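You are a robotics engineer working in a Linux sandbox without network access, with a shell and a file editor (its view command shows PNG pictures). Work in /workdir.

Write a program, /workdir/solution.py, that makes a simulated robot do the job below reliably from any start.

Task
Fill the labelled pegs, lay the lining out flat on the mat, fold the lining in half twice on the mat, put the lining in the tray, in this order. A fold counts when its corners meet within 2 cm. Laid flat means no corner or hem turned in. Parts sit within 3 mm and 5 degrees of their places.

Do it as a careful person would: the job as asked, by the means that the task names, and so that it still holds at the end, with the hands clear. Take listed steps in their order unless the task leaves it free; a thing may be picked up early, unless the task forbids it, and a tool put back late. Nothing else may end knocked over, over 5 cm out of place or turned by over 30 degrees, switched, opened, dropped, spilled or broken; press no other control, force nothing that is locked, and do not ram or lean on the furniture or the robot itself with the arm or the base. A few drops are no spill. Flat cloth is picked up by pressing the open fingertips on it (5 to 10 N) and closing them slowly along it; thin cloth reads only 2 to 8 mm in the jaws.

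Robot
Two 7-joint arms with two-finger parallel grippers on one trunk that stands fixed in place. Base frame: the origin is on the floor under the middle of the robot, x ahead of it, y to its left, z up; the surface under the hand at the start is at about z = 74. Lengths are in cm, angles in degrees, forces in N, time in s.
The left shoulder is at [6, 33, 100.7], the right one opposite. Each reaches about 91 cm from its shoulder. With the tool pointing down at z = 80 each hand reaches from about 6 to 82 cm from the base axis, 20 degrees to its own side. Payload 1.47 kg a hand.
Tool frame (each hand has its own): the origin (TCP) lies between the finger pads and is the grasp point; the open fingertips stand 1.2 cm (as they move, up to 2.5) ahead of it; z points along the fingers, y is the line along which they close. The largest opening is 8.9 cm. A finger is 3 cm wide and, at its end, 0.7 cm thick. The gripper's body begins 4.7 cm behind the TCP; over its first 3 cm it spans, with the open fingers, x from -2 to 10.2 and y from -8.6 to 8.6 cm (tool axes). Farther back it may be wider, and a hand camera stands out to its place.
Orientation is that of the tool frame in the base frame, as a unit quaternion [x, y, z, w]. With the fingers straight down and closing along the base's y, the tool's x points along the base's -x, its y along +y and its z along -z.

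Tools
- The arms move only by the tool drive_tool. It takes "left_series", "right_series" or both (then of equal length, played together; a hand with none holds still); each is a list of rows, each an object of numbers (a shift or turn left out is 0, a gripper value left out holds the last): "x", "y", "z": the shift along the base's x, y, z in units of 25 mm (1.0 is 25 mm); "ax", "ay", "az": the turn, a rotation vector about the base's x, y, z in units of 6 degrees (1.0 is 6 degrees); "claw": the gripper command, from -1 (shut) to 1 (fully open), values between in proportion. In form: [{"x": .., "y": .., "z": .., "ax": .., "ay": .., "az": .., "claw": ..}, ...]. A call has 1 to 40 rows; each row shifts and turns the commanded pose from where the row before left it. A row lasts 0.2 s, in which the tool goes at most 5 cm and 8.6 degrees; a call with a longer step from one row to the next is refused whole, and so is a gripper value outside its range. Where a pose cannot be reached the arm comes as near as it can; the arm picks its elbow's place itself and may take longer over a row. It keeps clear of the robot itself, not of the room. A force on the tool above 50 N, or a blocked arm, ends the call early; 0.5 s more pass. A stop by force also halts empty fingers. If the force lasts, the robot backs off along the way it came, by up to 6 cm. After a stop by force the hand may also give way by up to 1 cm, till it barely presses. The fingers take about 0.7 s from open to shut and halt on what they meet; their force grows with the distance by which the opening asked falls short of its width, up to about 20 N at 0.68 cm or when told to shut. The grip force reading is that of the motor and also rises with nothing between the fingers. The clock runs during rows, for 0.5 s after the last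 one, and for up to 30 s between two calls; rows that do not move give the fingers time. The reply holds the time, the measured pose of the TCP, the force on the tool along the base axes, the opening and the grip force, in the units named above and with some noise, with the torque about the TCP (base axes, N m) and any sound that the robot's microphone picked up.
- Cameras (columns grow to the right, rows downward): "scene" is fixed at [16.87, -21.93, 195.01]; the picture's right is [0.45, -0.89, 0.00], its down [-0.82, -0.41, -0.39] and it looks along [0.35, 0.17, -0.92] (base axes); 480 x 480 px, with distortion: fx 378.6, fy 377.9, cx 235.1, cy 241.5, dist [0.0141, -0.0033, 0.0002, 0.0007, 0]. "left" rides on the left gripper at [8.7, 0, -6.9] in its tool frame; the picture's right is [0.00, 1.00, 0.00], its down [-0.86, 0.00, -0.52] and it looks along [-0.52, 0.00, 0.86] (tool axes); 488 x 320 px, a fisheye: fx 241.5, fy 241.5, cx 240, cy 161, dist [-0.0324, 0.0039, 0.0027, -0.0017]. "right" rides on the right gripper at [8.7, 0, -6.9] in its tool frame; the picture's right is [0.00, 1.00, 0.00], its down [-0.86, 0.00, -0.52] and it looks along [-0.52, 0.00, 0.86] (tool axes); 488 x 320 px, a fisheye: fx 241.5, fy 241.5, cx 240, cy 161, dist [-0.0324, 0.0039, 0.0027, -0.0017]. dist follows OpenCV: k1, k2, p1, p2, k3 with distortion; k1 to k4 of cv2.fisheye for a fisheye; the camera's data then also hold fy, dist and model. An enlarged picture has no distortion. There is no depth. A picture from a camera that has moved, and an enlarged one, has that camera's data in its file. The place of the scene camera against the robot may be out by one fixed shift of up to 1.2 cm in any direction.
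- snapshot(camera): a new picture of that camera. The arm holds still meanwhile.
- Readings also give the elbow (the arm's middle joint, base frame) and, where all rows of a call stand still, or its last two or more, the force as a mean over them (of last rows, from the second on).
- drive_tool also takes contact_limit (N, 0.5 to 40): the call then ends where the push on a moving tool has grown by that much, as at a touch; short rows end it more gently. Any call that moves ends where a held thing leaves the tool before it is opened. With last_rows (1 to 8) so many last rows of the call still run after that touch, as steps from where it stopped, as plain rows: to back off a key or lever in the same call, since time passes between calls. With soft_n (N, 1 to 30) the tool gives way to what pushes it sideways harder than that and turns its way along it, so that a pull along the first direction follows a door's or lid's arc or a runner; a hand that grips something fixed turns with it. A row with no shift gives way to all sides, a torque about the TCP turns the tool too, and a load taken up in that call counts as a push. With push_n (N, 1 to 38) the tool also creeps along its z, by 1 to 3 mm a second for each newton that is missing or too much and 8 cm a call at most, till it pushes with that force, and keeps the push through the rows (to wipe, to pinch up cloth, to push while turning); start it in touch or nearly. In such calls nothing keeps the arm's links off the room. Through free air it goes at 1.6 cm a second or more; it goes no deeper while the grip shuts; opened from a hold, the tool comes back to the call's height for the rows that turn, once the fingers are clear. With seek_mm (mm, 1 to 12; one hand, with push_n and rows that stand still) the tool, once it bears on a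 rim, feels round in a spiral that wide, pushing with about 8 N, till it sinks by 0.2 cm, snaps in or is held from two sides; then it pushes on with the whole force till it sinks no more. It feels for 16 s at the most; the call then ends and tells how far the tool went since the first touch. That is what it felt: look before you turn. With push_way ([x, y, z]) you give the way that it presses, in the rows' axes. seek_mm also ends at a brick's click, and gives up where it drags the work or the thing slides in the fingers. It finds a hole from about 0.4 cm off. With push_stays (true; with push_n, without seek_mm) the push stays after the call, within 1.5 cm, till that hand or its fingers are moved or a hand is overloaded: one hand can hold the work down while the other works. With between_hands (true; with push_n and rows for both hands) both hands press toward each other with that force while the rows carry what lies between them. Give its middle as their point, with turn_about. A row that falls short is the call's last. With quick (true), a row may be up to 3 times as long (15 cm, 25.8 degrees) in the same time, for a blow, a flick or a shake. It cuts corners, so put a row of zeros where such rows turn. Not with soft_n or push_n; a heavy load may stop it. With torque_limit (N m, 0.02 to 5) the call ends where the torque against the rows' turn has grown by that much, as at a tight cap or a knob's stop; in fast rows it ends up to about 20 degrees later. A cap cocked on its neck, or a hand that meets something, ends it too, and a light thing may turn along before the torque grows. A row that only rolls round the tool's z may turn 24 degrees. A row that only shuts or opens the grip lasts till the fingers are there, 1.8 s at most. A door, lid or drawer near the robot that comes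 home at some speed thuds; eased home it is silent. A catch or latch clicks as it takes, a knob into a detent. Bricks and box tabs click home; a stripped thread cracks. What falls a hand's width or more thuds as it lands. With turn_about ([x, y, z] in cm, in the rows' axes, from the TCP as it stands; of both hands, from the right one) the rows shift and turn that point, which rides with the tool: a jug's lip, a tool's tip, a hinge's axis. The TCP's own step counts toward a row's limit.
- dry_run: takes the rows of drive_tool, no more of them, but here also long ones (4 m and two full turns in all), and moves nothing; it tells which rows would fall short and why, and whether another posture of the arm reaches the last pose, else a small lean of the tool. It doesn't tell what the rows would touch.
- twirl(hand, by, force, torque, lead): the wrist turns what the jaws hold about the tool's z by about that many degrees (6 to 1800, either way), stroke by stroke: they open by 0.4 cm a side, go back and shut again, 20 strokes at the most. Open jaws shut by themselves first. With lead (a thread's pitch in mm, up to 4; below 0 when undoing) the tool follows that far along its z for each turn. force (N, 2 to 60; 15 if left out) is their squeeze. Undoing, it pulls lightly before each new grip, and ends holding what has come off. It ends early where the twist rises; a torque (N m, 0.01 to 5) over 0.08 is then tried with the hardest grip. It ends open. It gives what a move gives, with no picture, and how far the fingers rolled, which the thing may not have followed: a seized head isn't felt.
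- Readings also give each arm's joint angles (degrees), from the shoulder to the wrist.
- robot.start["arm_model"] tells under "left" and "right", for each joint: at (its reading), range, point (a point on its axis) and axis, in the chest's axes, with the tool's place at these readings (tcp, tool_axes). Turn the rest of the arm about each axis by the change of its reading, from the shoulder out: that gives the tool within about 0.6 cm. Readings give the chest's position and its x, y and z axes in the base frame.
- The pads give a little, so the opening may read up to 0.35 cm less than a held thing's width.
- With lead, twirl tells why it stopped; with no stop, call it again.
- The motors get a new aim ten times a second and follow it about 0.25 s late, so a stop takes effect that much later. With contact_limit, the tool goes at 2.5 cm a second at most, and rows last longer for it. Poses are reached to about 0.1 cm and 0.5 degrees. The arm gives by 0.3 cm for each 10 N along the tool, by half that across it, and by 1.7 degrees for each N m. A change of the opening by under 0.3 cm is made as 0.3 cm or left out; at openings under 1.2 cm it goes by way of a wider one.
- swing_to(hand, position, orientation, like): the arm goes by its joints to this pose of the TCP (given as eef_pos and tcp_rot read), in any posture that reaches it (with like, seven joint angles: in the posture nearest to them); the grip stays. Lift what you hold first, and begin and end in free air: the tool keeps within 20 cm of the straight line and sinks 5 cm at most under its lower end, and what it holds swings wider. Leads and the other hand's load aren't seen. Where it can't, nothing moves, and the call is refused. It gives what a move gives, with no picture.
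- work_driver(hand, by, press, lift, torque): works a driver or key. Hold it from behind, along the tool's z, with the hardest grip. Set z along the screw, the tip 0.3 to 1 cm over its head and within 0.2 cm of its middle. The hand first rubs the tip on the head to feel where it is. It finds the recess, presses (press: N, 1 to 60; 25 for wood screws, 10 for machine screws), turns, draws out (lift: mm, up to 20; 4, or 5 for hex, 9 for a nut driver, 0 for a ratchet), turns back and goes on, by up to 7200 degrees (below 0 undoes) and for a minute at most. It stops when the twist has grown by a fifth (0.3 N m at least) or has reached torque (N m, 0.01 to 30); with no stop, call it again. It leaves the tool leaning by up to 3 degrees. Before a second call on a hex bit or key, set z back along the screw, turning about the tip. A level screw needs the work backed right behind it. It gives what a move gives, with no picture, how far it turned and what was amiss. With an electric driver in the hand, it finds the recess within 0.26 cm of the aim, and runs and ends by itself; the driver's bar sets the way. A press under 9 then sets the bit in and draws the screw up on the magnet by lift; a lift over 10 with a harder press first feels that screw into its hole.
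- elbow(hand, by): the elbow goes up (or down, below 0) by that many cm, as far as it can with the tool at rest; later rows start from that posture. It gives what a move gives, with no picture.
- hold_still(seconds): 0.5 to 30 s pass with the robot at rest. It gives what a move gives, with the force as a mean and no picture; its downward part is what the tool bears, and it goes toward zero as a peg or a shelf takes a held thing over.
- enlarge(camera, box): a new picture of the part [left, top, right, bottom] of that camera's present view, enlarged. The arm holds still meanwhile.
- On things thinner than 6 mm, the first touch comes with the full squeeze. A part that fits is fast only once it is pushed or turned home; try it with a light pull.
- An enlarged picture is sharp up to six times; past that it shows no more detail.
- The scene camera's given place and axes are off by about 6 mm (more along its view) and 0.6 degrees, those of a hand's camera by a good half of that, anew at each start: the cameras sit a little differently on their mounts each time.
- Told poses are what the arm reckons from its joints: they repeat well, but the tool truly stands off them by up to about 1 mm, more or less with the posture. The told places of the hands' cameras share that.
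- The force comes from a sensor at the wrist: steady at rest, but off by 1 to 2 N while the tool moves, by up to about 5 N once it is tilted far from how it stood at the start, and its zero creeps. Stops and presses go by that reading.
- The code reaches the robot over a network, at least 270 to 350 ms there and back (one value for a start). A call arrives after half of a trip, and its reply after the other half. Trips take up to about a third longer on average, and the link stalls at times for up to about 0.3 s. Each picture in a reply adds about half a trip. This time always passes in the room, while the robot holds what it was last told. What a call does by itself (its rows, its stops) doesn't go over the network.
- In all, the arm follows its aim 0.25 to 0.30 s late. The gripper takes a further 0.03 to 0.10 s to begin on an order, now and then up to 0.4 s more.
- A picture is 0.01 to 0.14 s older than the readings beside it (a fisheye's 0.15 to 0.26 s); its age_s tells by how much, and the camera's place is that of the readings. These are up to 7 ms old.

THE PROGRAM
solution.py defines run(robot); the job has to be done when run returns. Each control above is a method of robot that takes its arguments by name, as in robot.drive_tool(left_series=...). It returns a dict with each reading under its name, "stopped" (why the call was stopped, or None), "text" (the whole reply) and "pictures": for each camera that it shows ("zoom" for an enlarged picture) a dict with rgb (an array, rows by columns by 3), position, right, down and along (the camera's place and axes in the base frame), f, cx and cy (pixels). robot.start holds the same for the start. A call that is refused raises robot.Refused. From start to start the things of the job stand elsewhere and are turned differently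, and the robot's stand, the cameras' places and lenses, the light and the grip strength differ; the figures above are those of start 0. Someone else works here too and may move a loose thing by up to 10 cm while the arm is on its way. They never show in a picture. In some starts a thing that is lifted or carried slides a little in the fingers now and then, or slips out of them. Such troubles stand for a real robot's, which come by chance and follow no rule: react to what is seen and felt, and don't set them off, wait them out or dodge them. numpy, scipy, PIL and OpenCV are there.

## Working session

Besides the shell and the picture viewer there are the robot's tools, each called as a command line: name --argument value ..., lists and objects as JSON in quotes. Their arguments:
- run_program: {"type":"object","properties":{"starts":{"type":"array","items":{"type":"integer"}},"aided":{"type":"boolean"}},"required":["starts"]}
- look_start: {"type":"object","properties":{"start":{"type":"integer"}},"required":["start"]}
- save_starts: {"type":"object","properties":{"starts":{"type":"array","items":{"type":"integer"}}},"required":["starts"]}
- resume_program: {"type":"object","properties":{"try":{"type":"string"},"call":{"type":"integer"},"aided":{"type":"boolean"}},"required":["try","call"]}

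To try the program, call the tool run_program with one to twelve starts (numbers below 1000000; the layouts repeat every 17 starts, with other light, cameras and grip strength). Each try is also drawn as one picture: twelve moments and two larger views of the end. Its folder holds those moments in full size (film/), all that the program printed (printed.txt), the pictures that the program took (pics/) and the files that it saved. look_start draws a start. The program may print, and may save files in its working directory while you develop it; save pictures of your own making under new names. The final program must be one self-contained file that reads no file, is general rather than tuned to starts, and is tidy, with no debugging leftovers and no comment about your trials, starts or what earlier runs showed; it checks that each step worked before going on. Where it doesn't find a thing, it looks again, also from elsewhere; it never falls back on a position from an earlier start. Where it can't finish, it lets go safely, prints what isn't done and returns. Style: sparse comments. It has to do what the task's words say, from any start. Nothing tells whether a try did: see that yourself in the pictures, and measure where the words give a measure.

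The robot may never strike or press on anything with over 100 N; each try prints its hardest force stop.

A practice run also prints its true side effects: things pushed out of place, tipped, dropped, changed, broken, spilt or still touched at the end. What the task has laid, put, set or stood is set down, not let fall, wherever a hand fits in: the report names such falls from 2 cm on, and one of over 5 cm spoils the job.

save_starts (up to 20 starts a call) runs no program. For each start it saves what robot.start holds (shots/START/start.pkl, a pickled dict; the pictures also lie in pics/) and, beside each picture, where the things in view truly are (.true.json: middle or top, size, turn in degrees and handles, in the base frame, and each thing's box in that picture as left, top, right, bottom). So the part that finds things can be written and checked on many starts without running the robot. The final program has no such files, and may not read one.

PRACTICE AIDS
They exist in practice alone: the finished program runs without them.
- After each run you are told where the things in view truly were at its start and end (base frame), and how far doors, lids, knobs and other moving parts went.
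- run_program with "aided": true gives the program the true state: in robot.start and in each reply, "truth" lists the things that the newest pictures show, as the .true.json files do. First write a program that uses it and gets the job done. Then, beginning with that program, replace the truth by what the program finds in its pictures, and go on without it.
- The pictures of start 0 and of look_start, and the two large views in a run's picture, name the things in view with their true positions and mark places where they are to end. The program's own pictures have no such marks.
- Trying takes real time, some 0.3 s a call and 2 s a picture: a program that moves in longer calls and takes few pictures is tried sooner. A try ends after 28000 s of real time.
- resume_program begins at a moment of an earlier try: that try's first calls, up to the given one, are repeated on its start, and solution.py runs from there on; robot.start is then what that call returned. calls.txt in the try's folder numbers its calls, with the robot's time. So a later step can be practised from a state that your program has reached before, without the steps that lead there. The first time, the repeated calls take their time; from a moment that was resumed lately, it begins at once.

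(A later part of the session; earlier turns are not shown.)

```bash
cd /workdir/dev; cat p1_core.py p7_run.py dbg.py
```

```text
"""Fill the tray's pegs, lay the lining flat, fold it twice and put it in the tray.

Lengths are in cm and angles in degrees, in the base frame. A hand's pose is
[x, y, z, yaw, lean x, lean y]: the lean is the way in which the fingers tilt from straight down.
"""
import cv2
import numpy as np
from scipy import ndimage, optimize
from scipy.spatial.transform import Rotation

HANDS = ("left", "right")
OTHER = {"left": "right", "right": "left"}
SIDE = {"left": 1.0, "right": -1.0}
SHOULDER = {"left": np.array([6.0, 33.0, 100.7]), "right": np.array([6.0, -33.0, 100.7])}
DOWN = np.diag([-1.0, 1.0, -1.0])
FULL_OPEN = 8.9
TABLE = 74.0


class Failed(Exception):
    """A step that could not be done."""


def heading(angle):
    return np.array([np.cos(np.radians(angle)), np.sin(np.radians(angle))])


def bearing(v):
    return float(np.degrees(np.arctan2(v[1], v[0])))


def wrap(angle, period=360.0):
    return (angle + period / 2) % period - period / 2


def length(v):
    return float(np.linalg.norm(v))


def unit(v):
    return np.asarray(v, float) / max(length(v), 1e-9)


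def left_of(v):
    return np.array([-v[1], v[0]])


def pose(xy, z, yaw=0.0, lean=(0.0, 0.0)):
    return np.array([xy[0], xy[1], z, yaw, lean[0], lean[1]], float)


def raised(p, dz):
    return p + [0, 0, dz, 0, 0, 0]


def axes_of(p):
    tilt = Rotation.from_rotvec([p[5], -p[4], 0.0], degrees=True)
    return (tilt * Rotation.from_euler("z", p[3], degrees=True)).as_matrix() @ DOWN


def middle_yaw(hand, xy):
    """The yaw at which the wrist's last joint is in the middle of its range."""
    return bearing(np.asarray(xy)[:2] - SHOULDER[hand][:2]) + 180.0 * SIDE[hand]


def yaw_choices(hand, xy, yaw, period=180.0, span=170.0):
    mid = middle_yaw(hand, xy)
    base = mid + wrap(yaw - mid, period)
    return [base + k * period for k in range(-4, 5) if abs(base + k * period - mid) <= span]


def spare_reach(hand, p):
    """By how much the arm could stretch farther at this pose."""
    along = axes_of(p)[:, 2]
    v = p[:3] - 24.7 * along - SHOULDER[hand]
    axial = float(v @ along)
    return 64.6 - float(np.hypot(axial, length(v - axial * along) - 7.6))


def reaches(hand, p, spare=1.0):
    wrist = p[:3] - 24.7 * axes_of(p)[:, 2] - SHOULDER[hand]
    return spare_reach(hand, p) > spare and length(wrist) > 16.5


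def gap_to_line(points, start, end):
    share = np.clip((points - start) @ (end - start) / max(length(end - start) ** 2, 1e-9), 0, 1)
    return np.linalg.norm(points - start - np.multiply.outer(share, end - start), axis=-1)


def claw_of(width):
    return float(np.clip(2 * width / FULL_OPEN - 1, -1, 1))


class Arms:
    """The robot's two arms, moved by poses."""

    def __init__(self, robot):
        self.robot = robot
        self.reading = robot.start
        self.holding = {}  # for each hand on a corner, its yaw less the way in which that corner opens
        self.squint = 0.0  # how far to the side the right camera sees what is between the fingers

    def call(self, name, **args):
        try:
            reply = getattr(self.robot, name)(**args)
        except self.robot.Refused as refusal:
            raise Failed(f"the robot refused {name}: {refusal}") from None
        if "left_eef_pos" in reply:
            self.reading = reply
        return reply

    def at(self, hand):
        place = np.array(self.reading[hand + "_eef_pos"], float)
        axes = Rotation.from_quat(self.reading[hand + "_tcp_rot"]).as_matrix()
        along = axes[:, 2]
        lean = unit(along[:2]) * np.degrees(np.arctan2(length(along[:2]), -along[2]))
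        level = Rotation.from_rotvec([-lean[1], lean[0], 0.0], degrees=True).as_matrix() @ axes @ DOWN
        guess = middle_yaw(hand, place) + SIDE[hand] * self.reading[hand + "_joint angles"][6]
        return pose(place, place[2], guess + wrap(bearing(level[:, 0]) - guess), lean)

    def width(self, hand):
        return float(self.reading[hand + "_grip_width"])

    def force(self, hand):
        return np.array(self.reading.get(hand + "_mean force", self.reading[hand + "_wrist_force"]), float)

    def rows(self, stops, step=4.5, turn=8.0, widths=None):
        """Rows that take the hands through these stops, each a dict of hand and pose."""
        now = {hand: self.at(hand) for stop in stops for hand in stop}
        series = {hand: [] for hand in now}
        for stop in stops:
            spans = {hand: stop.get(hand, now[hand]) - now[hand] for hand in now}
            count = max(max(length(d[:3]) / step, length(d[3:]) / turn) for d in spans.values())
            count = max(1, int(np.ceil(count)))
            for hand, span in spans.items():
                for _ in range(count):
                    after = now[hand] + span / count
                    spin = Rotation.from_matrix(axes_of(after) @ axes_of(now[hand]).T).as_rotvec(degrees=True)
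                    values = np.r_[span[:3] / count / 2.5, spin / 6.0]
                    series[hand].append(dict(zip(("x", "y", "z", "ax", "ay", "az"), map(float, values))))
                    now[hand] = after
        for hand, width in (widths or {}).items():
            series[hand][0]["claw"] = claw_of(width)
        return series

    def play(self, series, **options):
        count = len(next(iter(series.values())))
        for first in range(0, count, 40):
            part = {hand + "_series": rows[first:first + 40] for hand, rows in series.items()}
            reply = self.call("drive_tool", **part, **options)
            if reply["stopped"]:
                break
        return reply

    def go(self, *stops, step=4.5, turn=8.0, widths=None, **options):
        return self.play(self.rows(stops, step, turn, widths), **options)

    def move(self, hand, *poses, width=None, **options):
        return self.go(*({hand: p} for p in poses), widths=None if width is None else {hand: width}, **options)

    def grip(self, widths, count=1, **options):
        """Take the jaws to these widths, evenly over so many rows."""
        series = {hand: [{"claw": claw_of(w)} for w in np.linspace(self.width(hand), width, count + 1)[1:]] + [{}]
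                  for hand, width in widths.items()}
        return self.play(series, **options)

    def snap(self, camera, box=None):
        if box is None:
            picture = dict(self.call("snapshot", camera=camera)["pictures"][camera])
        else:
            picture = dict(self.call("enlarge", camera=camera, box=box)["pictures"]["zoom"])
        picture["image"] = balanced(picture["rgb"])[0]
        return picture

    def lift(self, hands, by, **options):
        return self.go({hand: raised(self.at(hand), by) for hand in hands}, **options)

    def is_at(self, hand, p):
        return length(self.at(hand)[:3] - p[:3]) < 0.6 and length(self.at(hand)[3:] - p[3:]) < 4


# ---------------------------------------------------------------- pictures

def frame_of(picture):
    return np.array([picture["right"], picture["down"], picture["along"]], float)


def project(picture, points):
    """Pixels of points in the base frame."""
    local = (np.asarray(points, float) - picture["position"]) @ frame_of(picture).T
    radius = np.maximum(np.hypot(local[..., 0], local[..., 1]), 1e-9)
    if picture.get("model") == "fisheye":
        angle = np.minimum(np.arctan2(radius, local[..., 2]), 1.5)
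        scale = angle * np.polyval(np.r_[picture["dist"][::-1], 1.0], angle ** 2) / radius
    else:
        scale = 1.0 / np.maximum(local[..., 2], 1e-3)
    return local[..., :2] * scale[..., None] * [picture["f"], picture.get("fy", picture["f"])] + [
        picture["cx"], picture["cy"]]


def rays(picture, pixels):
    """Unit directions in the base frame through these pixels."""
    flat = (np.asarray(pixels, float) - [picture["cx"], picture["cy"]]) / [
        picture["f"], picture.get("fy", picture["f"])]
    radius = np.maximum(np.linalg.norm(flat, axis=-1, keepdims=True), 1e-9)
    angle = np.arctan(radius)
    if picture.get("model") == "fisheye":
        angle = radius
        for _ in range(8):
            angle = radius / np.polyval(np.r_[picture["dist"][::-1], 1.0], angle ** 2)
    return np.concatenate([flat / radius * np.sin(angle), np.cos(angle)], -1) @ frame_of(picture)


def on_level(picture, pixels, z):
    way = rays(picture, pixels)
    return picture["position"] + way * (z - picture["position"][2]) / np.minimum(way[..., 2:], -1e-3)


MAT_COLOUR = np.array([72.0, 105.0, 91.0])


def balanced(rgb, gain=None):
    """The picture with each channel scaled so that the green mat has its usual colour, and that scale."""
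    image = rgb.astype(np.float32)
    if gain is None:
        hsv = cv2.cvtColor(image / 255, cv2.COLOR_RGB2HSV)
        mat = (hsv[..., 0] > 85) & (hsv[..., 0] < 200) & (hsv[..., 1] > 0.15) & (hsv[..., 2] > 0.15)
        gain = MAT_COLOUR / np.median(image[mat], axis=0) if mat.mean() > 0.02 else np.ones(3)
    return image * np.asarray(gain, np.float32), gain


def hsv_of(image):
    return cv2.cvtColor(np.maximum(image, 0).astype(np.float32) / 255, cv2.COLOR_RGB2HSV).transpose(2, 0, 1)


# ---------------------------------------------------------------- the job

def stow_lining(arms, home, place, to_do):
    """Lay the lining flat, fold it twice and put it in the tray; where a step fails, begin anew."""
    steps = list(to_do)
    for tries_left in (2, 1, 0):
        to_do[:] = steps
        lay_flat(arms, home)
        to_do.pop(0)
        try:
            edge = find_edge(arms, home)
            fold_first(arms, home)
            fold_second(arms, home, edge)
            to_do.pop(0)
            put_in_tray(arms, home, edge, place)
            to_do.pop(0)
            return
        except Failed as trouble:
            log('ANEW', trouble)
            if not tries_left:
                raise
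            put_down(arms, home)


def run(robot):
    arms = Arms(robot)
    to_do = ["fill the pegs", "lay the lining flat", "fold it twice", "put it in the tray"]
    try:
        place = fill_pegs(arms).middle
        home = np.array([40.0, place[1] + 36.5])
        to_do.pop(0)
        board, rim = find_board(arms), home[1] + 51.5
        try:
            move_board(arms, (np.array([min(board[0][0], 29.5), max(board[0][1], home[1] + 30)]), 90), rim)
            log('CLOTH', arms.reading['time_s'])
            stow_lining(arms, home, place, to_do)
        finally:
            put_down(arms, home)
            to_do.append("put the board back")
            move_board(arms, board, rim)
            to_do.pop()
        if find_tray(arms).pegs:
            to_do.append("fill the pegs")
    except Failed as trouble:
        log('FAILED', trouble)
        print("Stopped:", trouble)
        let_go(arms)
    arms.go(REST)
    if to_do:
        print("Not done:", "; ".join(to_do))


import time as _t, pickle as _pk, builtins as _b
np.set_printoptions(precision=1, suppress=True, linewidth=170)
_T0 = _t.time()
def log(*a):
    with open('log.txt', 'a') as f: _b.print(*a, file=f)
def lin(a):
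    return [t for t in a.reading.get('truth', []) if t['name'] == 'lining']
def rep(a, tag='', hands=HANDS):
    o = a.reading
    s = ' '.join(f"{h[0]}{a.at(h)[:4]} F{a.force(h)} w{a.width(h)}/{o[h+'_finger_force']}" for h in hands)
    l = lin(a)
    log(f"[{tag}] t{o['time_s']} r{_t.time()-_T0:.0f} {s}", *( [str(l[0]['own_corners']).replace(' ',''), l[0]['lies_open']] if l else []))
_call = Arms.call
def _logged(self, name, **args):
    r = _call(self, name, **args)
    for line in r.get('text', '').split('\n'):
        if any(k in line for k in ('out of reach', 'sound', 'heard', 'microphone', 'stopped')) and 'as much as was asked' not in line:
            log('   !!', r.get('time_s'), line[:260])
    return r
Arms.call = _logged
def short(c): return {k: np.round(v, 2 if k == 'crooked' else 1).tolist() for k, v in c.items() if k not in ('sides', 'index', 'blunt')}
def truth(a, tag):
    l = lin(a)
    if not l: return log(tag, 'no truth')
    k = np.array(l[0]['own_corners'])
    g = [round(length(k[i] - k[j]), 1) for i, j in ((0, 1), (2, 3), (0, 3), (1, 2), (0, 2), (1, 3))]
    log(tag, 't', a.reading['time_s'], 'gaps', g, 'open', l[0]['lies_open'], 'top', l[0]['top_z'], str(l[0]['own_corners']).replace(' ', ''))
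```

```bash
cd /workdir/dev; cat p6_fold.py
```

```text
# ---------------------------------------------------------------- folding the lining

LANE, RIM, OVERHANG, BITE = 45.0, 2.0, 2.6, 2.0
WITHIN_REACH = -14.0
ASIDE = pose([38, -62], 104, -60)


def find_edge(arms, home):
    """The y of the table's left edge, which lies a rim's width beyond the mat."""
    found = []
    for turned in (False, True):
        picture = look_down(arms, "left", np.array([LANE, home[1] + 49]), 100, turned)
        plan = Plan(picture, picture["position"][:2], 16, TABLE, 0.1)
        green = ndimage.binary_opening(plan.masks["green"], iterations=3)
        found.append(np.median(np.where(green, plan.grid[..., 1], -np.inf).max(1)[100:220]))
    log('edge', found)
    return np.mean(found) + RIM


def both_views(arms, hand, xy, z):
    """The outline in two opposite views, whose mean cancels the camera's errors."""
    untwist(arms)
    return [see(arms, hand, xy, z, turned) for turned in (False, True)]


def corners_in(views):
    return np.mean([outline.points[outline.outermost()] for outline in views], axis=0)


def measure(arms, hand, xy, z=112):
    return corners_in(both_views(arms, hand, xy, z))


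def fold_first(arms, home):
    """Pinch a crest along the middle, lift it until both halves hang free and draw them out on the mat."""
    corners = measure(arms, "right", home)
    log('flat', str(corners).replace('\n', ''), sides_of(corners)); truth(arms, 'FLAT')
    right, left = corners[:2].mean(0), corners[2:].mean(0)
    way = unit(left - right)
    arms.holding = dict.fromkeys(HANDS, 0)
    pinch(arms, {"left": pose(left - 3 * way, TOUCH, bearing(way) + 180),
                 "right": pose(right + 3 * way, TOUCH, bearing(way) - 180)})
    gap, free = length(arms.at("left")[:2] - arms.at("right")[:2]), TABLE + 0.7 + SHORT / 2

    def stop(x, z, lean=0.0):
        return {hand: pose(home + [x, SIDE[hand] * gap / 2], z, 90 + 180 * SIDE[hand], [-lean, 0]) for hand in HANDS}

    bear(arms, {hand: raised(arms.at(hand), 8) for hand in HANDS}, stop(-12.5, free + 2), step=2.5)
    bear(arms, stop(-7, free - 0.7), stop(-0.5, free - 5.2, 14), stop(7, TABLE + 6, 35), stop(9.5, TABLE + 3.9, 35), step=2)
    arms.grip(dict.fromkeys(HANDS, 3))
    arms.holding.clear()
    arms.go(stop(12, TABLE + 8, 35), stop(9.5, TABLE + 14), step=2)
    truth(arms, 'FOLD1')


def slide(arms, *stops):
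    """Press on the folded lining with the open left hand and slide it through these places and yaws."""
    drag(arms, *({"left": pose(xy, TOUCH, yaw)} for xy, yaw in stops), width=7, push=5)


def long_way(corners):
    return unit(corners[2:].mean(0) - corners[:2].mean(0))


def roll_flat(arms, end, way):
    """Draw a fold that stands too thick back from the table's edge and roll it flat; return its new place."""
    slide(arms, (end - 9 * way, 180), (end - 16 * way, 180))
    slide(arms, (end - 8 * way, 270), (end - 11 * way, 270))
    truth(arms, 'ROLLED')
    return end - 10 * way


def take_end(arms, corners, edge, size, layers, offset=0.0):
    """Slide the folded lining until its left end overhangs the table's edge and take that end by its faces.

    Returns a function that gives the hand's stop for a run towards the other end, a height and a lean.
    """
    def stop(run, z, lean, aside=0.0):
        return {"left": tips_at(end - (BITE + run) * way + (offset + aside) * left_of(way), TABLE + z, way, lean)}

    end, way = corners[2:].mean(0), long_way(corners)
    for _ in range(5):
        start = end - (OVERHANG + 6.5) * way
        slide(arms, (start, bearing(way) + 90), ([LANE, min(start[1] + 6, edge - 6.5)], 180), ([LANE, edge - 6.5], 180))
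        corners = measure(arms, "left", [LANE, edge + OVERHANG - size + 4], 106)
        way = long_way(corners)
        end = corners[:2].mean(0) + size * way
        log('piece', str(corners).replace('\n', ''), sides_of(corners), 'end', end); truth(arms, 'SLIDE')
        if abs(end[1] - edge - OVERHANG) > 0.7 or abs(bearing(way) - 90) > 4:
            continue
        arms.go(stop(-5, 10, -30), stop(-5, 0, -75), widths={"left": 4.4})
        arms.go(stop(-2.5, -0.4, -75), stop(0, -0.1, -75), step=0.6, contact_limit=4)
        arms.grip({"left": 0}, 4)
        rep(arms, 'faces', ['left'])
        thickness = arms.width("left")
        if 0.1 * layers < thickness < 1:
            arms.holding = {"left": 0}
            return stop
        arms.grip({"left": 4.4})
        arms.go(stop(-5, 0, -75), stop(-5, 10, -30))
        if thickness >= 1:
            end = roll_flat(arms, end, way)
    raise Failed("the end of the folded lining cannot be taken")


def check_piece(corners, size):
    """Layers that do not meet make the folded lining wider, longer or askew."""
    excess = sides_of(corners) - [SHORT / 2, size, SHORT / 2, size]
    skew = length(corners[2] - corners[0]) - length(corners[3] - corners[1])
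    log('CHECK', excess, round(skew, 1))
    if abs(excess).max() > 2.2:
        raise Failed("the corners of the folded lining do not meet")
    return corners


def check_strip(views):
    """Where the two halves do not lie on each other, the strip's width is not half the lining's."""
    widths = np.mean([outline.spans(0) * LONG / outline.spans(1).mean() for outline in views], axis=0)
    log('WIDTHS', np.round(widths, 2).tolist())
    if abs(widths - SHORT / 2 - 0.15).max() > 0.65:
        raise Failed("the first fold is not in the middle")
    return check_piece(corners_in(views), LONG)


def fold_second(arms, home, edge):
    """Carry the strip's left end over onto its right end, held nearer to the loose corners, which would droop."""
    stop = take_end(arms, check_strip(both_views(arms, "left", home + [0, 6], 108)), edge, LONG, 2, 1.8)
    half = LONG / 2 - BITE + 0.1
    bear(arms, stop(1, 4, -55), stop(half / 2, half / 2 + 1.5, -25), stop(half, half - 0.5, 0), step=2)
    rep(arms, 'upright', ['left'])
    bear(arms, stop(1.5 * half, half / 2 + 1.5, 25), stop(2 * half - 1.8, 4.5, 42, 0.15), step=2)
    bear(arms, stop(2 * half, 1.5, 45, 0.15), step=1)
    rep(arms, 'down', ['left'])
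    arms.grip({"left": 1.6})
    arms.holding.clear()
    arms.go(stop(2 * half + 3.5, 3.5, 45, 0.15), stop(2 * half + 3.5, 12, 20), step=1.5)
    truth(arms, 'FOLD2')


# ---------------------------------------------------------------- putting the lining in the tray

def push_tray(arms, goal):
    """Push the tray sideways to this place with the open right hand."""
    for _ in range(4):
        tray = find_tray(arms)
        log('tray at', tray.middle, round(tray.yaw, 1), 'goal', goal, [(t['middle'], t.get('turn')) for t in arms.reading.get('truth', []) if t['name'] == 'tray' and 'middle' in t])
        if abs(tray.middle[1] - goal[1]) < 1.5:
            return tray
        side = np.sign(goal[1] - tray.middle[1])
        start, end, clear = (pose(middle + [2.7, -side * (14 + gap)], TABLE + 2.2, -180 - 90 * side)
                             for middle, gap in ((tray.middle, 2.5), (goal, 0), (goal, 1.5)))
        arms.move("right", raised(start, 14), raised(start, 4), width=FULL_OPEN)
        arms.move("right", start, step=0.5, contact_limit=4)
        if arms.is_at("right", start):
            arms.move("right", end, clear, step=0.5, contact_limit=12)
        rep(arms, 'pushed', ['right'])
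        arms.lift(["right"], 14)
    raise Failed("the tray does not slide")


def lay_in_well(arms, at_edge, tray):
    """Let the lining hang by its second fold, draw its loose end over the tray's wall and lay it in the well."""
    def stop(y, z, lean):
        return {"left": tips_at(tray.place(-4.3, y), TABLE + z, tray.axes[1], lean)}

    free = LONG / 2 - BITE
    bear(arms, at_edge(1, 4, -55), at_edge(5, 13, -25), {**at_edge(13, free + 3, 0), "right": ASIDE}, step=2)
    rep(arms, 'hung', ['left'])
    bear(arms, stop(20, free + 7, 0), stop(-17.5, free + 7, -25), stop(-17.5, free + 1.4, -20), step=2.5)
    rep(arms, 'outside', ['left'])
    bear(arms, stop(-9, free + 0.6, -20), stop(-5, free - 1.6, -20), stop(0, free - 6, -22), step=1.5)
    rep(arms, 'trailing', ['left'])
    bear(arms, stop(5.5, 6, -35), stop(8.4, 2, -35), step=1.2)
    rep(arms, 'laid', ['left'])
    arms.grip({"left": 2})
    arms.holding.clear()
    arms.go(stop(10.1, 5.5, -35), stop(11, 14, -10), step=1.5)
    truth(arms, 'LAID')


def put_in_tray(arms, home, edge, place):
    """Bring the tray within the left hand's reach, lay the lining in it and push it back to its place."""
    corners = check_piece(measure(arms, "left", [LANE, edge - 27], 100), LONG / 2)
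    try:
        tray = push_tray(arms, np.array([place[0] - 1.5, WITHIN_REACH]))
        lay_in_well(arms, take_end(arms, corners, edge, LONG / 2, 4), tray)
    finally:
        put_down(arms, home)
        tray = push_tray(arms, place)
    corners = measure(arms, "right", tray.well, 100)
    truth(arms, 'TRAY'); log('in well', str((corners - tray.well) @ tray.axes.T).replace('\n', ''))
    if (abs((check_piece(corners, LONG / 2) - tray.well) @ tray.axes.T) > [11.2, 12.5]).any():
        raise Failed("the lining is not in the tray")
```

```bash
cd /workdir/dev; cat p5_spread.py
```

```text
# ---------------------------------------------------------------- handling the lining

LONG, SHORT = 39.6, 32.4
TOUCH, BRINK = TABLE + 2.4, 22.0
TENT, ALONG, INSIDE = 4.2, 4.3, 1.6
TIP = 2.3
SPREAD, CURLED, ROUNDS = 0.65, 0.45, 60


def find_board(arms, edge=np.inf):
    """The middle of the board's right end, and the way to its left end, which may overhang the table's edge."""
    for view in (REST["left"], pose([40, 38], 104, 20, [-16, 0])):
        picture = look_from(arms, "left", view)
        plan = Plan(picture, under(picture), 26, TABLE + 0.8, 0.2)
        plan.near &= (plan.grid[..., 0] > 23) & (plan.grid[..., 1] < edge - 1.5)
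        for points in plan.blobs("wood", 90):
            middle, yaw, long, short = box_round(points)
            yaw = 90 + wrap(yaw - 90, 180)
            if long < 27 and (long > 21 or points[:, 1].max() > edge - 2) and abs(short - 7.5) < 1.5:
                return middle - long / 2 * heading(yaw), yaw
    raise Failed("the board is not in view")


def slide_board(arms, board, goal):
    """Take the board by its long edges and slide it to this place of its right end and this yaw."""
    grasp, release = (pose(end + 8 * heading(yaw), TABLE + 1.75, yaw) for end, yaw in (board, goal))
    arms.move("left", raised(grasp, 8), raised(grasp, 2), width=FULL_OPEN)
    arms.move("left", grasp, step=0.5, contact_limit=4)
    if arms.at("left")[2] < grasp[2] + 0.45:
        arms.grip({"left": 6.8}, 3)
        arms.move("left", raised(release, 0.2), step=1.5)
        arms.grip({"left": FULL_OPEN}, 2)
    arms.lift(["left"], 9)


def move_board(arms, goal, edge=np.inf):
    for _ in range(4):
        board = find_board(arms, edge)
        log('board', board, goal)
        if length(board[0] - goal[0]) < 2 and abs(board[1] - goal[1]) < 6:
            return
        slide_board(arms, board, goal)
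    raise Failed("the board does not slide to its place")


def in_reach(hand, p):
    """This pose, with the fingers leaning outwards as far as the reach calls for."""
    way = unit(p[:2] - SHOULDER[hand][:2])
    leans = (p + np.r_[0, 0, 0, 0, angle * way] for angle in range(0, 50, 5))
    return next((q for q in leans if spare_reach(hand, q) > 2.5), p)


def tips_at(xy, z, way, lean, side=1):
    """The pose with the fingertips at this point, closing along `way` and leaning along it."""
    p = pose(xy, z, bearing(way) + 90 * side, lean * way)
    p[:3] -= TIP * axes_of(p)[:, 2]
    return p


def look_down(arms, hand, xy, z, turned=False):
    """A picture from a camera straight over this place, with the hand as usual or turned half round."""
    mid = middle_yaw(hand, xy)
    yaw = 180.0 * SIDE[hand] if turned else float(np.clip(360 * round(mid / 360), mid - 168, mid + 168))
    view = pose(xy + 6.5 * heading(yaw), z, yaw, -16 * heading(yaw))
    arms.go({hand: view, **parked(arms, [hand])}, widths={hand: FULL_OPEN})
    return arms.snap(hand)


def see(arms, hand, xy, z=112, turned=False):
    return Outline(look_down(arms, hand, np.asarray(xy), z, turned))


def closer(arms, hand, outline):
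    """The same outline from an enlarged picture, if that holds all of it."""
    if not outline.seen.all():
        return outline
    low, high = outline.pixels.min(0) - 14, outline.pixels.max(0) + 14
    sharper = Outline(arms.snap(hand, [int(v) for v in np.clip(np.r_[low, high], 0, [487, 319, 487, 319])]))
    return sharper if sharper.seen.all() else outline


def survey(arms, home):
    untwist(arms)
    for hand, shift in (("right", [0, 0]), ("left", [5, 30]), ("right", [0, -34])):
        picture = look_down(arms, hand, home + shift, 112)
        if lining_mask(picture["image"]).any():
            break
    outline = Outline(picture)
    if length(outline.middle - home) > 14 or not outline.seen.all():
        xy = np.clip(outline.middle, [36, -42], [52, 36])
        hand = "left" if xy[1] > 0 else "right"
        outline = see(arms, hand, xy, 104 if xy[0] > 44 else 112)
    return closer(arms, hand, outline)


def claw_rows(start, end, count, shift=(0, 0)):
    return [dict(claw=claw_of(width), x=shift[0] / count / 2.5, y=shift[1] / count / 2.5)
            for width in np.linspace(start, end, count + 1)[1:]]


def land(arms, spots, width):
    """Bring the fingertips to just over these spots."""
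    high = {hand: in_reach(hand, raised(spot, np.clip(arms.at(hand)[2] - spot[2], 3, 14))) for hand, spot in spots.items()}
    if any(not arms.is_at(hand, rest) for hand, rest in parked(arms, spots).items()):
        arms.go(parked(arms, spots))
    arms.go(high, {hand: raised(spot, 2.5) for hand, spot in spots.items()}, widths=dict.fromkeys(spots, width))
    if not all(arms.is_at(hand, raised(spot, 2.5)) for hand, spot in spots.items()):
        raise Failed("the lining is out of reach")
    arms.go({hand: raised(spot, 0.5) for hand, spot in spots.items()}, step=0.5, contact_limit=8)


def check_hold(arms):
    if any(arms.width(hand) < 0.08 for hand in arms.holding):
        raise Failed("the lining is not in the fingers")


def pinch(arms, spots, push=8, width=TENT):
    """Raise a pleat under each hand; the hands close in as far as the pleats shorten the lining between them."""
    land(arms, spots, width)
    series = {}
    for hand, spot in spots.items():
        jaws, towards = heading(spot[3] + 90), unit(spots.get(OTHER[hand], spot)[:2] - spot[:2])
        series[hand] = [{}] * 3 + claw_rows(width, 0, 5, (jaws @ towards) * jaws * width / 2) + [{}]
    arms.play(series, push_n=push)
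    arms.lift(spots, 3, step=1.5)
    rep(arms, 'pinched', spots)
    check_hold(arms)


def unpinch(arms, outward, lean=0.0):
    """Lay the short ends outwards, then open the fingers on the mat, which pulls the pleats out."""
    stops, series = [{}, {}, {}], {}
    for hand, out in outward.items():
        here = arms.at(hand)
        for stop, (back, z, tilt) in zip(stops, [(0, 5, lean), (3, 0.9, lean), (2.5, 0.6, 0)]):
            stop[hand] = pose(here[:2] - back * out, TOUCH + z, here[3], tilt * out)
        series[hand] = [{}] * 4 + claw_rows(0.3, TENT + 0.4, 7, 4.8 * out) + [{}]
        del arms.holding[hand]
    arms.go(*stops, step=1.2)
    rep(arms, 'touched', outward)
    arms.play(series, push_n=5)
    arms.lift(outward, 7)
    rep(arms, 'released', [])


def tip_ways(arms, hands):
    """For each of these hands, the way along its jaws on which the tip of its corner lies."""
    jaws = {hand: heading(arms.at(hand)[3] + 90) for hand in hands}
    return {hand: -way * np.sign(way @ heading(arms.at(hand)[3] - arms.holding[hand])) for hand, way in jaws.items()}


def bear(arms, *stops, step=3.0):
    """Move hands that hold the lining."""
    stops = [{hand: in_reach(hand, p) for hand, p in stop.items()} for stop in stops]
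    arms.go(*stops, step=step)
    check_hold(arms)
    if any(length(arms.at(hand)[:3] - p[:3]) > 3 for hand, p in stops[-1].items()):
        raise Failed("the lining cannot be carried there")


def put_down(arms, home):
    """Lower whatever part of the lining the hands hold to the mat and let go of it."""
    hands = list(arms.holding)
    arms.holding.clear()
    if hands:
        low = {hand: pose(np.clip(arms.at(hand)[:2], home - [12, 17], home + [12, 42]), TOUCH + 3, arms.at(hand)[3])
               for hand in hands}
        arms.go(low, step=3)
        arms.grip(dict.fromkeys(hands, TENT))
    arms.go({hand: raised(arms.at(hand), max(0.0, 90 - arms.at(hand)[2])) for hand in HANDS})


# ---------------------------------------------------------------- laying the lining flat

def at_corner(arms, hand, corner, towards, facing):
    """The pose that pinches one hem near the corner, such that the hand can turn the corner to `facing`."""
    u, v = sorted(corner["sides"], key=lambda side: -side @ towards)
    xy = corner["tip"] + ALONG * u + INSIDE * unit(v - (v @ u) * u)
    turn = wrap(facing - bearing(corner["inward"]))
    yaw = min(yaw_choices(hand, xy, bearing(u) + 90, span=186), key=lambda y: abs(y + turn - 80 * SIDE[hand]))
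    yaw = float(np.clip(yaw, middle_yaw(hand, xy) - 172, middle_yaw(hand, xy) + 172))
    arms.holding[hand] = yaw + turn - facing
    return pose(xy, TOUCH, yaw)


def flaw(corner):
    """How unlike a plain, flat corner of the lining this one is."""
    runs = min(max(corner["runs"]), 7) + min(*corner["runs"], 5)
    return abs(corner["angle"] - 88) + 100 * corner["crooked"] + 4 * (12 - runs)


def better_side(corner, outline):
    """The corner's straighter side, or the one that seems the longer where both are straight."""
    if min(corner["runs"]) < 9:
        return corner["sides"][int(np.argmax(corner["runs"]))]
    return max(corner["sides"], key=lambda side: ((outline.points - corner["tip"]) @ side).max())


def is_free(arms, hand, xy):
    """Whether this hand can get at this place, clear of the table's edge, the leaflet and the other hand."""
    return (xy[0] > BRINK + 2.5 and (xy[0] < FAR_LIMIT - 2 or xy[1] > 27) and reaches(hand, pose(xy, TOUCH + 3), 2)
            and length(xy - arms.at(OTHER[hand])[:2]) > 20 * (OTHER[hand] in arms.holding))


def free_corners(arms, hand, home, outline):
    return [corner for corner in outline.corners()
            if corner["tip"][1] > home[1] - 23 and is_free(arms, hand, corner["tip"] + 3 * corner["inward"])]


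def abreast(arms, middle, gap, z, splay=0):
    """The hands side by side; the held corners face each other, turned away from the robot by `splay`."""
    return {hand: pose(middle + [0, SIDE[hand] * gap / 2], z, arms.holding[hand] - SIDE[hand] * (90 - splay))
            for hand in HANDS}


def tauten(arms, middle, z, splay=0):
    """Lift the lining, draw the hands apart until it is taut and return their distance."""
    gap = length(arms.at("left")[:3] - arms.at("right")[:3]) - 1.5
    bear(arms, {hand: raised(arms.at(hand), 6) for hand in HANDS}, abreast(arms, middle, gap, z, splay))
    apart = abreast(arms, middle, 50, z, splay)
    arms.go({hand: np.r_[apart[hand][:4], arms.at(hand)[4:]] for hand in HANDS}, step=0.5, contact_limit=3)
    check_hold(arms)
    rep(arms, 'taut')
    return length(arms.at("left")[:3] - arms.at("right")[:3]) - 0.5


def lay_by_hem(arms, home, gap, drop):
    """Let the lining hang from the hem between the hands, draw it out towards the robot and let go."""
    top = TOUCH + drop - INSIDE

    def stop(x, z):
        return abreast(arms, home + [x, 0], gap, z, 45)

    bear(arms, stop(15, top + 2))
    bear(arms, stop(13, top - 1), stop(1, (top + TOUCH) / 2), stop(-9, TOUCH + 6), stop(-12, TOUCH + 5), step=2.5)
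    unpinch(arms, tip_ways(arms, HANDS))


def trail(arms, home):
    """Let the lining hang from the left hand and lay it down as a rope."""
    here, yaw = arms.at("left"), arms.holding["left"] - 90
    bear(arms, {"left": pose(here[:2] * 0.6 + [17, 10], 106, here[3] * 0.6 + yaw * 0.4)},
         {"left": pose([43, 12], 127, yaw, [12, -8])}, {"left": pose(home + [2, -10], 126, yaw, [18, -28])}, step=4)
    bear(arms, {"left": pose(home + [3, 18], 103, yaw, [5, -5])}, {"left": pose(home + [3, 42], 82, yaw)}, step=3.5)


def fetch(arms, home, outline):
    """Lift the lining by its middle, which undoes folds, and lower it on the free part of the mat."""
    tray, hand = find_tray(arms), "left" if outline.middle[1] > home[1] else "right"
    grid = outline.middle + np.mgrid[-20:21:2, -20:21:2].reshape(2, -1).T
    spots = [xy for xy in grid if outline.depth(xy) > 2 and is_free(arms, hand, xy)
             and tray.level(xy + 3.5 * SQUARE).max() < DECK]
    if not spots:
        raise Failed("the lining is out of reach")
    spot = pose(max(spots, key=outline.depth), TOUCH, 90 * SIDE[hand])
    arms.holding[hand] = 0
    pinch(arms, {hand: spot})
    bear(arms, {hand: raised(spot, 24)}, {hand: pose(home + [0, 10], TOUCH + 16, spot[3])})
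    put_down(arms, home)


def open_out(arms, home, outline, missed):
    """From any state: the rope's tail is a corner, and the stretched diagonal lays the next corner bare."""
    corners = [corner for corner in free_corners(arms, "left", home, outline)
               if all(length(corner["tip"] - tip) > 2.5 for tip in missed)]
    if not corners or outline.area > 0.88 * np.prod(box_round(outline.points)[2:]):
        return fetch(arms, home, outline)
    corner = min(corners, key=lambda c: flaw(c) + c["tip"][0] / 3)
    log('corner', short(corner), round(flaw(corner)))
    missed.append(corner["tip"])
    pinch(arms, {"left": at_corner(arms, "left", corner, better_side(corner, outline), -90)})
    missed.clear()
    trail(arms, home)
    rep(arms, 'trailed', ['left'])
    held, corners = arms.at("left")[:2], free_corners(arms, "right", home, see(arms, "right", home + [2, 2], 104))
    if not corners:
        raise Failed("the lining's tail is out of reach")
    corner = max(corners, key=lambda c: length(c["tip"] - held) - flaw(c) / 8)
    log('tail', short(corner), round(flaw(corner)))
    pinch(arms, {"right": at_corner(arms, "right", corner, corner["sides"][int(np.argmax(corner["runs"]))], 90)})
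    gap = tauten(arms, home + [-10, 6], 104)
    for _ in range(2):
        log('gap', round(gap, 1))
        middle = home + [0, gap / 2 - 16]
        bear(arms, abreast(arms, middle + [-12, 0], gap, 104), abreast(arms, middle + [9, 0], gap, 82),
             abreast(arms, middle + [13, 0], gap, TOUCH + 4), step=2.5)
        unpinch(arms, tip_ways(arms, ["left"]))
        held, outline = arms.at("right")[:2], see(arms, "left", home + [0, 12], 104)
        corners = [c for c in free_corners(arms, "left", home, outline)
                   if 24 < length(c["tip"] - held) < 40 and c["tip"][0] < held[0] - 10]
        for c in corners: log('  ', short(c), round(flaw(c)), round(length(c['tip'] - held), 1))
        rep(arms, 'triangle', []); log('area', round(outline.area / LONG / SHORT, 2))
        if not corners or outline.area > SPREAD * LONG * SHORT:
            return unpinch(arms, tip_ways(arms, ["right"]))
        corner = min(corners, key=lambda c: flaw(c) - length(c["tip"] - held))
        pinch(arms, {"left": at_corner(arms, "left", corner, held - corner["tip"], -45)})
        gap = tauten(arms, home + [4, 2], 104, 45)
        if gap < LONG - 3:
            break
    log('hem gap', round(gap, 1))
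    lay_by_hem(arms, home, gap, SHORT if length(corner["tip"] - held) > SHORT - 1 else LONG)


def sides_of(corners):
    return np.linalg.norm(corners - np.roll(corners, -1, 0), axis=1)


def is_plain(corner):
    return corner["blunt"] < 0.8 and abs(corner["angle"] - 90) < 13 and corner["crooked"] < 0.15


class Sheet:
    """How a spread lining differs from a flat one. Its corners run counter-clockwise from the near right one."""

    def __init__(self, outline):
        self.outline = outline
        self.slant = bearing(outline.axes[0])
        indices = outline.outermost()
        corners = [outline.corner(index, 2.6, 7) for index in indices]
        self.points = outline.points[indices]
        self.plain = np.array([is_plain(corner) for corner in corners])
        boxed = [(outline.stretch(index, -12, 12) @ outline.axes.T * signs).max(0) * signs @ outline.axes
                 for index, signs in zip(indices, SQUARE)]
        self.tips = np.where(self.plain[:, None], [corner["tip"] for corner in corners], boxed)
        sides = sides_of(self.tips)
        deep, wide = sides[[0, 2]].max() - SHORT, sides[[1, 3]].max() - SHORT
        self.lengthwise = deep > 1.8 > wide
        self.seems_lengthwise = wide < 1.8 and (deep > 1.8 or abs(wide) < abs(deep))
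        scale = np.clip(np.max(sides / [SHORT, LONG, SHORT, LONG]), 0.98, 1.02)
        self.lack = [SHORT, LONG, SHORT, LONG] - sides / scale
        self.share = outline.area / (LONG * SHORT * scale ** 2)
        skew = length(self.tips[2] - self.tips[0]) - length(self.tips[3] - self.tips[1])
        dent = -min(outline.depth(xy) for a, b in zip(self.tips, np.roll(self.tips, 1, 0)) for xy in np.linspace(a, b, 12)[2:-2])
        self.full = self.lack.max() < 1.1 and self.share > 0.95 and abs(skew) < 2.2 and dent < 0.9
        log('  share', round(self.share, 3), 'lack', self.lack, 'skew', round(skew, 1), 'hem', round(dent, 1), 'spread',
            [f"{'+' if p else '-'}{c['blunt']:.1f}/{c['angle']:.0f}/{c['crooked']:.2f}" for c, p in zip(corners, self.plain)], round(self.slant))

    def inside(self, k, along, deep):
        """The place so far from this corner along its near or far hem, and so far inside that hem."""
        return self.tips[k] + along * unit(self.tips[3 - k] - self.tips[k]) + deep * unit(self.tips[k ^ 1] - self.tips[k])

    def comb_spots(self):
        """Two places along the far hem for the hands to take, if it is long enough."""
        spots = {}
        for hand, k in (("left", 2), ("right", 1)):
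            places = [self.inside(k, along, 4.9) for along in range(4, 12)]
            spots[hand] = next((xy for xy in places if self.outline.depth(xy) > 3.2), places[-1])
        return spots if length(spots["left"] - spots["right"]) > 21 and spots["left"][0] > BRINK + 10 else None


def comb(arms, home, sheet):
    """Take the lining by a pleat along its far hem and draw it up over the table's edge."""
    yaw = bearing(sheet.tips[2] - sheet.tips[1])
    arms.holding = dict.fromkeys(HANDS, 0)
    pinch(arms, {hand: pose(xy, TOUCH, yaw + 180 * SIDE[hand]) for hand, xy in sheet.comb_spots().items()})
    gap = length(arms.at("left")[:2] - arms.at("right")[:2])

    def stop(x, z, lean=0):
        return {hand: pose([x, home[1] + SIDE[hand] * gap / 2], z, 90 + 180 * SIDE[hand], [-lean, 0]) for hand in HANDS}

    top = 112 if sheet.seems_lengthwise else 106
    bear(arms, {hand: raised(arms.at(hand), 12) for hand in HANDS}, stop(36, top), stop(BRINK - 2.4, top, 15))
    rep(arms, 'hang')
    bear(arms, stop(BRINK - 2.4, 90, 15))
    rep(arms, 'low'); log(*[arms.reading[h + k] for h in HANDS for k in ('_elbow', '_joint angles')])
    bear(arms, stop(28, 86, 15), stop(40, 83), stop(home[0] + SHORT / 2 - 7, TOUCH + 5), step=2)
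    rep(arms, 'drawn')
    unpinch(arms, dict.fromkeys(HANDS, heading(0)), 25)


def drag(arms, first, *stops, width=0, push=4):
    """Press on the lining with the fingertips at the first stop and slide it along through the others."""
    land(arms, first, width)
    level = [{hand: np.r_[p[:2], arms.at(hand)[2], p[3:]] for hand, p in stop.items()} for stop in stops]
    arms.play({hand: [{}] * 8 + rows + [{}] for hand, rows in arms.rows(level, 1.2, 5.5).items()}, push_n=push)
    rep(arms, 'dragged', first)
    arms.lift(first, 6)


def flanking(left, right):
    return {"left": pose(left, TOUCH, 90), "right": pose(right, TOUCH, -90)}


def turn(arms, home, sheet, by):
    """Press near two opposite corners and turn the lining by this angle, clear of the leaflet and the tray."""
    outline, first = sheet.outline, 90 - by / 2
    line = outline.middle + np.outer(np.linspace(-19, 19, 77), heading(first))
    line = [xy for xy in line if outline.depth(xy) > 2.2 and xy[0] > BRINK + 2.5]
    if len(line) < 50:
        raise Failed("the lining is too narrow to be turned")
    middle, radius = (line[0] + line[-1]) / 2, length(line[-1] - line[0]) / 2
    path = [(middle, 0)]
    for angle in np.linspace(0, by, 10):
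        x, y = ((outline.points - middle) @ [heading(angle), heading(angle + 90)]).T
        ahead = min(home[0] - (x.min() + x.max()) / 2, FAR_LIMIT - 1.5 - x.max())
        path.append(([max(ahead, BRINK + 2.5 + radius * abs(heading(first + angle)[0])),
                      home[1] + max(-(y.min() + y.max()) / 2, -22.5 - y.min())], angle))
    log('turn', round(radius, 1), middle, round(by))
    drag(arms, *({hand: pose(centre + SIDE[hand] * radius * heading(first + angle), TOUCH,
                             first + angle - 90 + 90 * SIDE[hand]) for hand in HANDS} for centre, angle in path))


def stretch(arms, home, sheet):
    """Press on the two corners that lie too close together by the most, and draw them to their places."""
    corners, wanted = sheet.tips, home + SQUARE * [SHORT / 2, LONG / 2]
    pairs = [pair for pair in ((2, 0), (3, 1), (2, 1), (3, 0)) if corners[pair, 0].min() > BRINK + 0.6] or [(2, 1)]
    pair = max(pairs, key=lambda p: length(wanted[p[0]] - wanted[p[1]]) - length(corners[p[0]] - corners[p[1]]))
    spots = [sheet.inside(k, 2.2, 1.3) + sheet.points[k] - corners[k] for k in pair]
    shifts = [wanted[k] - corners[k] + 0.4 * unit(wanted[k] - wanted[other]) for k, other in (pair, pair[::-1])]
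    log('pair', pair)
    drag(arms, *(flanking(*np.maximum(xy, [BRINK + 2.4, -np.inf])) for xy in (spots, np.add(spots, shifts))))


def widen(arms, home, sheet):
    """Press near both ends of the far hem and draw them apart, which pulls its pleats out."""
    ends = sheet.points[[2, 1]]
    spots = ends + [sheet.inside(k, 2.5, 2.5) - sheet.tips[k] for k in (2, 1)]
    apart = spots - ends + [ends[:, 0].mean(), home[1]] + np.outer([1, -1], [0, SHORT / 2 + 0.5])
    drag(arms, *({"left": pose(left, TOUCH, 10), "right": pose(right, TOUCH, -20)} for left, right in (spots, apart)))


def wipe(arms, home, sheet):
    """Slide the near hem over the table's edge and draw it back, which opens corners that are turned under."""
    near = np.array([sheet.inside(k, 6, 12) for k in (3, 0)])
    far = np.array([sheet.inside(k, 4, 3) for k in (2, 1)])
    shift = np.array([BRINK + 2.5, home[1]]) - [near[:, 0].min(), near[:, 1].mean()]
    drag(arms, flanking(*near), flanking(*(near + shift)))
    drag(arms, flanking(*(far + shift)), flanking(*(far - far.mean(0) + home + [SHORT / 2 - 3, 0])))


def yaw_across(hand, tip, way):
    """The yaw at which the jaws close along this way, with the camera towards the middle of the mat."""
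    return min(yaw_choices(hand, tip, bearing(way) + 90, span=176), key=lambda y: abs(tip[0] - 9 * heading(y)[0] - 40))


def brush(arms, sheet, k):
    """Brush outwards just over this corner, which opens a flap, while the other hand holds the lining down."""
    hand, tip, way = "right" if k < 2 else "left", sheet.tips[k], unit(SQUARE[k] @ sheet.outline.axes)
    yaw = yaw_across(hand, tip, way)

    def stop(back):
        p = tips_at(tip - back * way, TABLE, way, 10)
        return np.r_[p[:3], yaw, p[4:]]

    anchor = tip - 33 * way
    land(arms, {hand: stop(2 * abs(sheet.outline.depth(tip)) + 3.5),
                OTHER[hand]: pose(anchor, TOUCH, min(yaw_choices(OTHER[hand], anchor, yaw), key=abs))}, 0)
    arms.play({OTHER[hand]: [{}] * 8}, push_n=4, push_stays=True)
    arms.move(hand, raised(stop(0.5), 0.45), raised(stop(-1.5), 0.35), step=0.6)
    rep(arms, 'brushed')
    arms.lift(HANDS, 6)


def uncurl(arms, hand, corner, inset, squeeze):
    """Stroke a corner that curls up flat, and bend it the other way with a small pleat that is opened again."""
    tip, way = corner["meet"], corner["inward"]
    yaw = yaw_across(hand, tip, way)
    land(arms, {hand: pose(tip + 6 * way, TOUCH, yaw)}, 2.5)
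    arms.move(hand, pose(tip + inset * way, TOUCH + 0.4, yaw), step=0.6)
    rep(arms, 'stroked', [hand])
    arms.play({hand: [{}] * 7 + claw_rows(2.5, 2.5 - squeeze, 2) + [{}] * 3}, push_n=6)
    rep(arms, 'pleated', [hand]); arms.call('enlarge', camera=hand, box=[170, 110, 320, 240])
    arms.play({hand: claw_rows(2.5 - squeeze, 3, 3) + [{}] * 2}, push_n=6)
    arms.lift([hand], 5)
    rep(arms, 'uncurled', [hand])


def settle_corners(arms, sheet):
    """Look at each corner from straight above, where one that curls up looks blunt, and uncurl it."""
    for k in (0, 1, 3, 2):
        hand = "right" if k < 2 else "left"
        for attempt in ((2.35, 0.9), (2.1, 1.2), (2.7, 1.2), None):
            outline = see(arms, hand, sheet.tips[k], 93, k in (1, 2))
            corner = outline.corner(np.linalg.norm(outline.points - sheet.tips[k], axis=1).argmin(), 2.6, 7)
            rep(arms, 'CLOSE', []); log('  close', k, f"{corner['blunt']:.2f}/{corner['angle']:.0f}/{corner['crooked']:.2f}", corner['meet'], attempt)
            if attempt is None or not CURLED < corner["blunt"] < 2:
                break
            uncurl(arms, hand, corner, *attempt)
        sheet.plain[k] = is_plain(corner)


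def remedy(sheet, done):
    """The next step, given the steps that were done since the lining was last opened out."""
    marks = [k for k, step in enumerate(done) if step in ("comb", "wipe", "turn")]
    last, recent = (done[marks[-1]], done[marks[-1]:]) if marks else (None, done)
    nearly, may_comb = sheet.share > 0.9, sheet.comb_spots() is not None
    if sheet.share < SPREAD - 0.08 * bool(marks) or len(done) > 26 or done.count("trouble") > 2:
        return "open"
    if abs(sheet.slant) > 22 and "align" not in recent:
        return "align"
    if "comb" not in done and not nearly and "stretch" not in done:
        may_widen = 20 < length(sheet.points[2] - sheet.points[1]) < SHORT - 1 and "widen" not in recent
        return "comb" if may_comb else "widen" if may_widen else "turn" if len(marks) < 3 else "open"
    if sheet.lengthwise or (sheet.seems_lengthwise and last != "turn"):
        return "turn"
    if done[-2:] == ["turn", "turn"] and sheet.share < 0.8 and may_comb:
        return "comb"
    if not sheet.full and recent.count("stretch") < (4 if nearly else 3):
        return "stretch"
    for k in np.flatnonzero(~sheet.plain):
        if nearly and k not in recent:
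            return k
    if nearly and not sheet.plain[[0, 3]].all() and last != "wipe":
        return "wipe"
    return "comb" if last == "turn" and may_comb and sheet.plain[[1, 2]].any() else "turn"


def lay_flat(arms, home):
    done, missed = [], []
    for _ in range(ROUNDS):
        try:
            outline = survey(arms, home)
            rep(arms, 'LOOK', [])
            sheet = Sheet(outline)
            if sheet.full and sheet.plain.all():
                settle_corners(arms, sheet)
                if sheet.plain.all():
                    return
            step = remedy(sheet, done)
            log('STEP', step, [arms.reading[h + '_joint angles'] for h in HANDS])
            done = [] if step == "open" else done + [step]
            if step == "open":
                open_out(arms, home, outline, missed)
            elif step == "align":
                turn(arms, home, sheet, -sheet.slant)
            elif step == "turn":
                turn(arms, home, sheet, max(-96, -90 - sheet.slant))
            elif step in range(4):
                brush(arms, sheet, step)
            else:
                dict(comb=comb, stretch=stretch, widen=widen, wipe=wipe)[step](arms, home, sheet)
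        except Failed as trouble:
            log('TROUBLE', trouble)
            done.append("trouble")
            put_down(arms, home)
    raise Failed("the lining does not lie flat")
```

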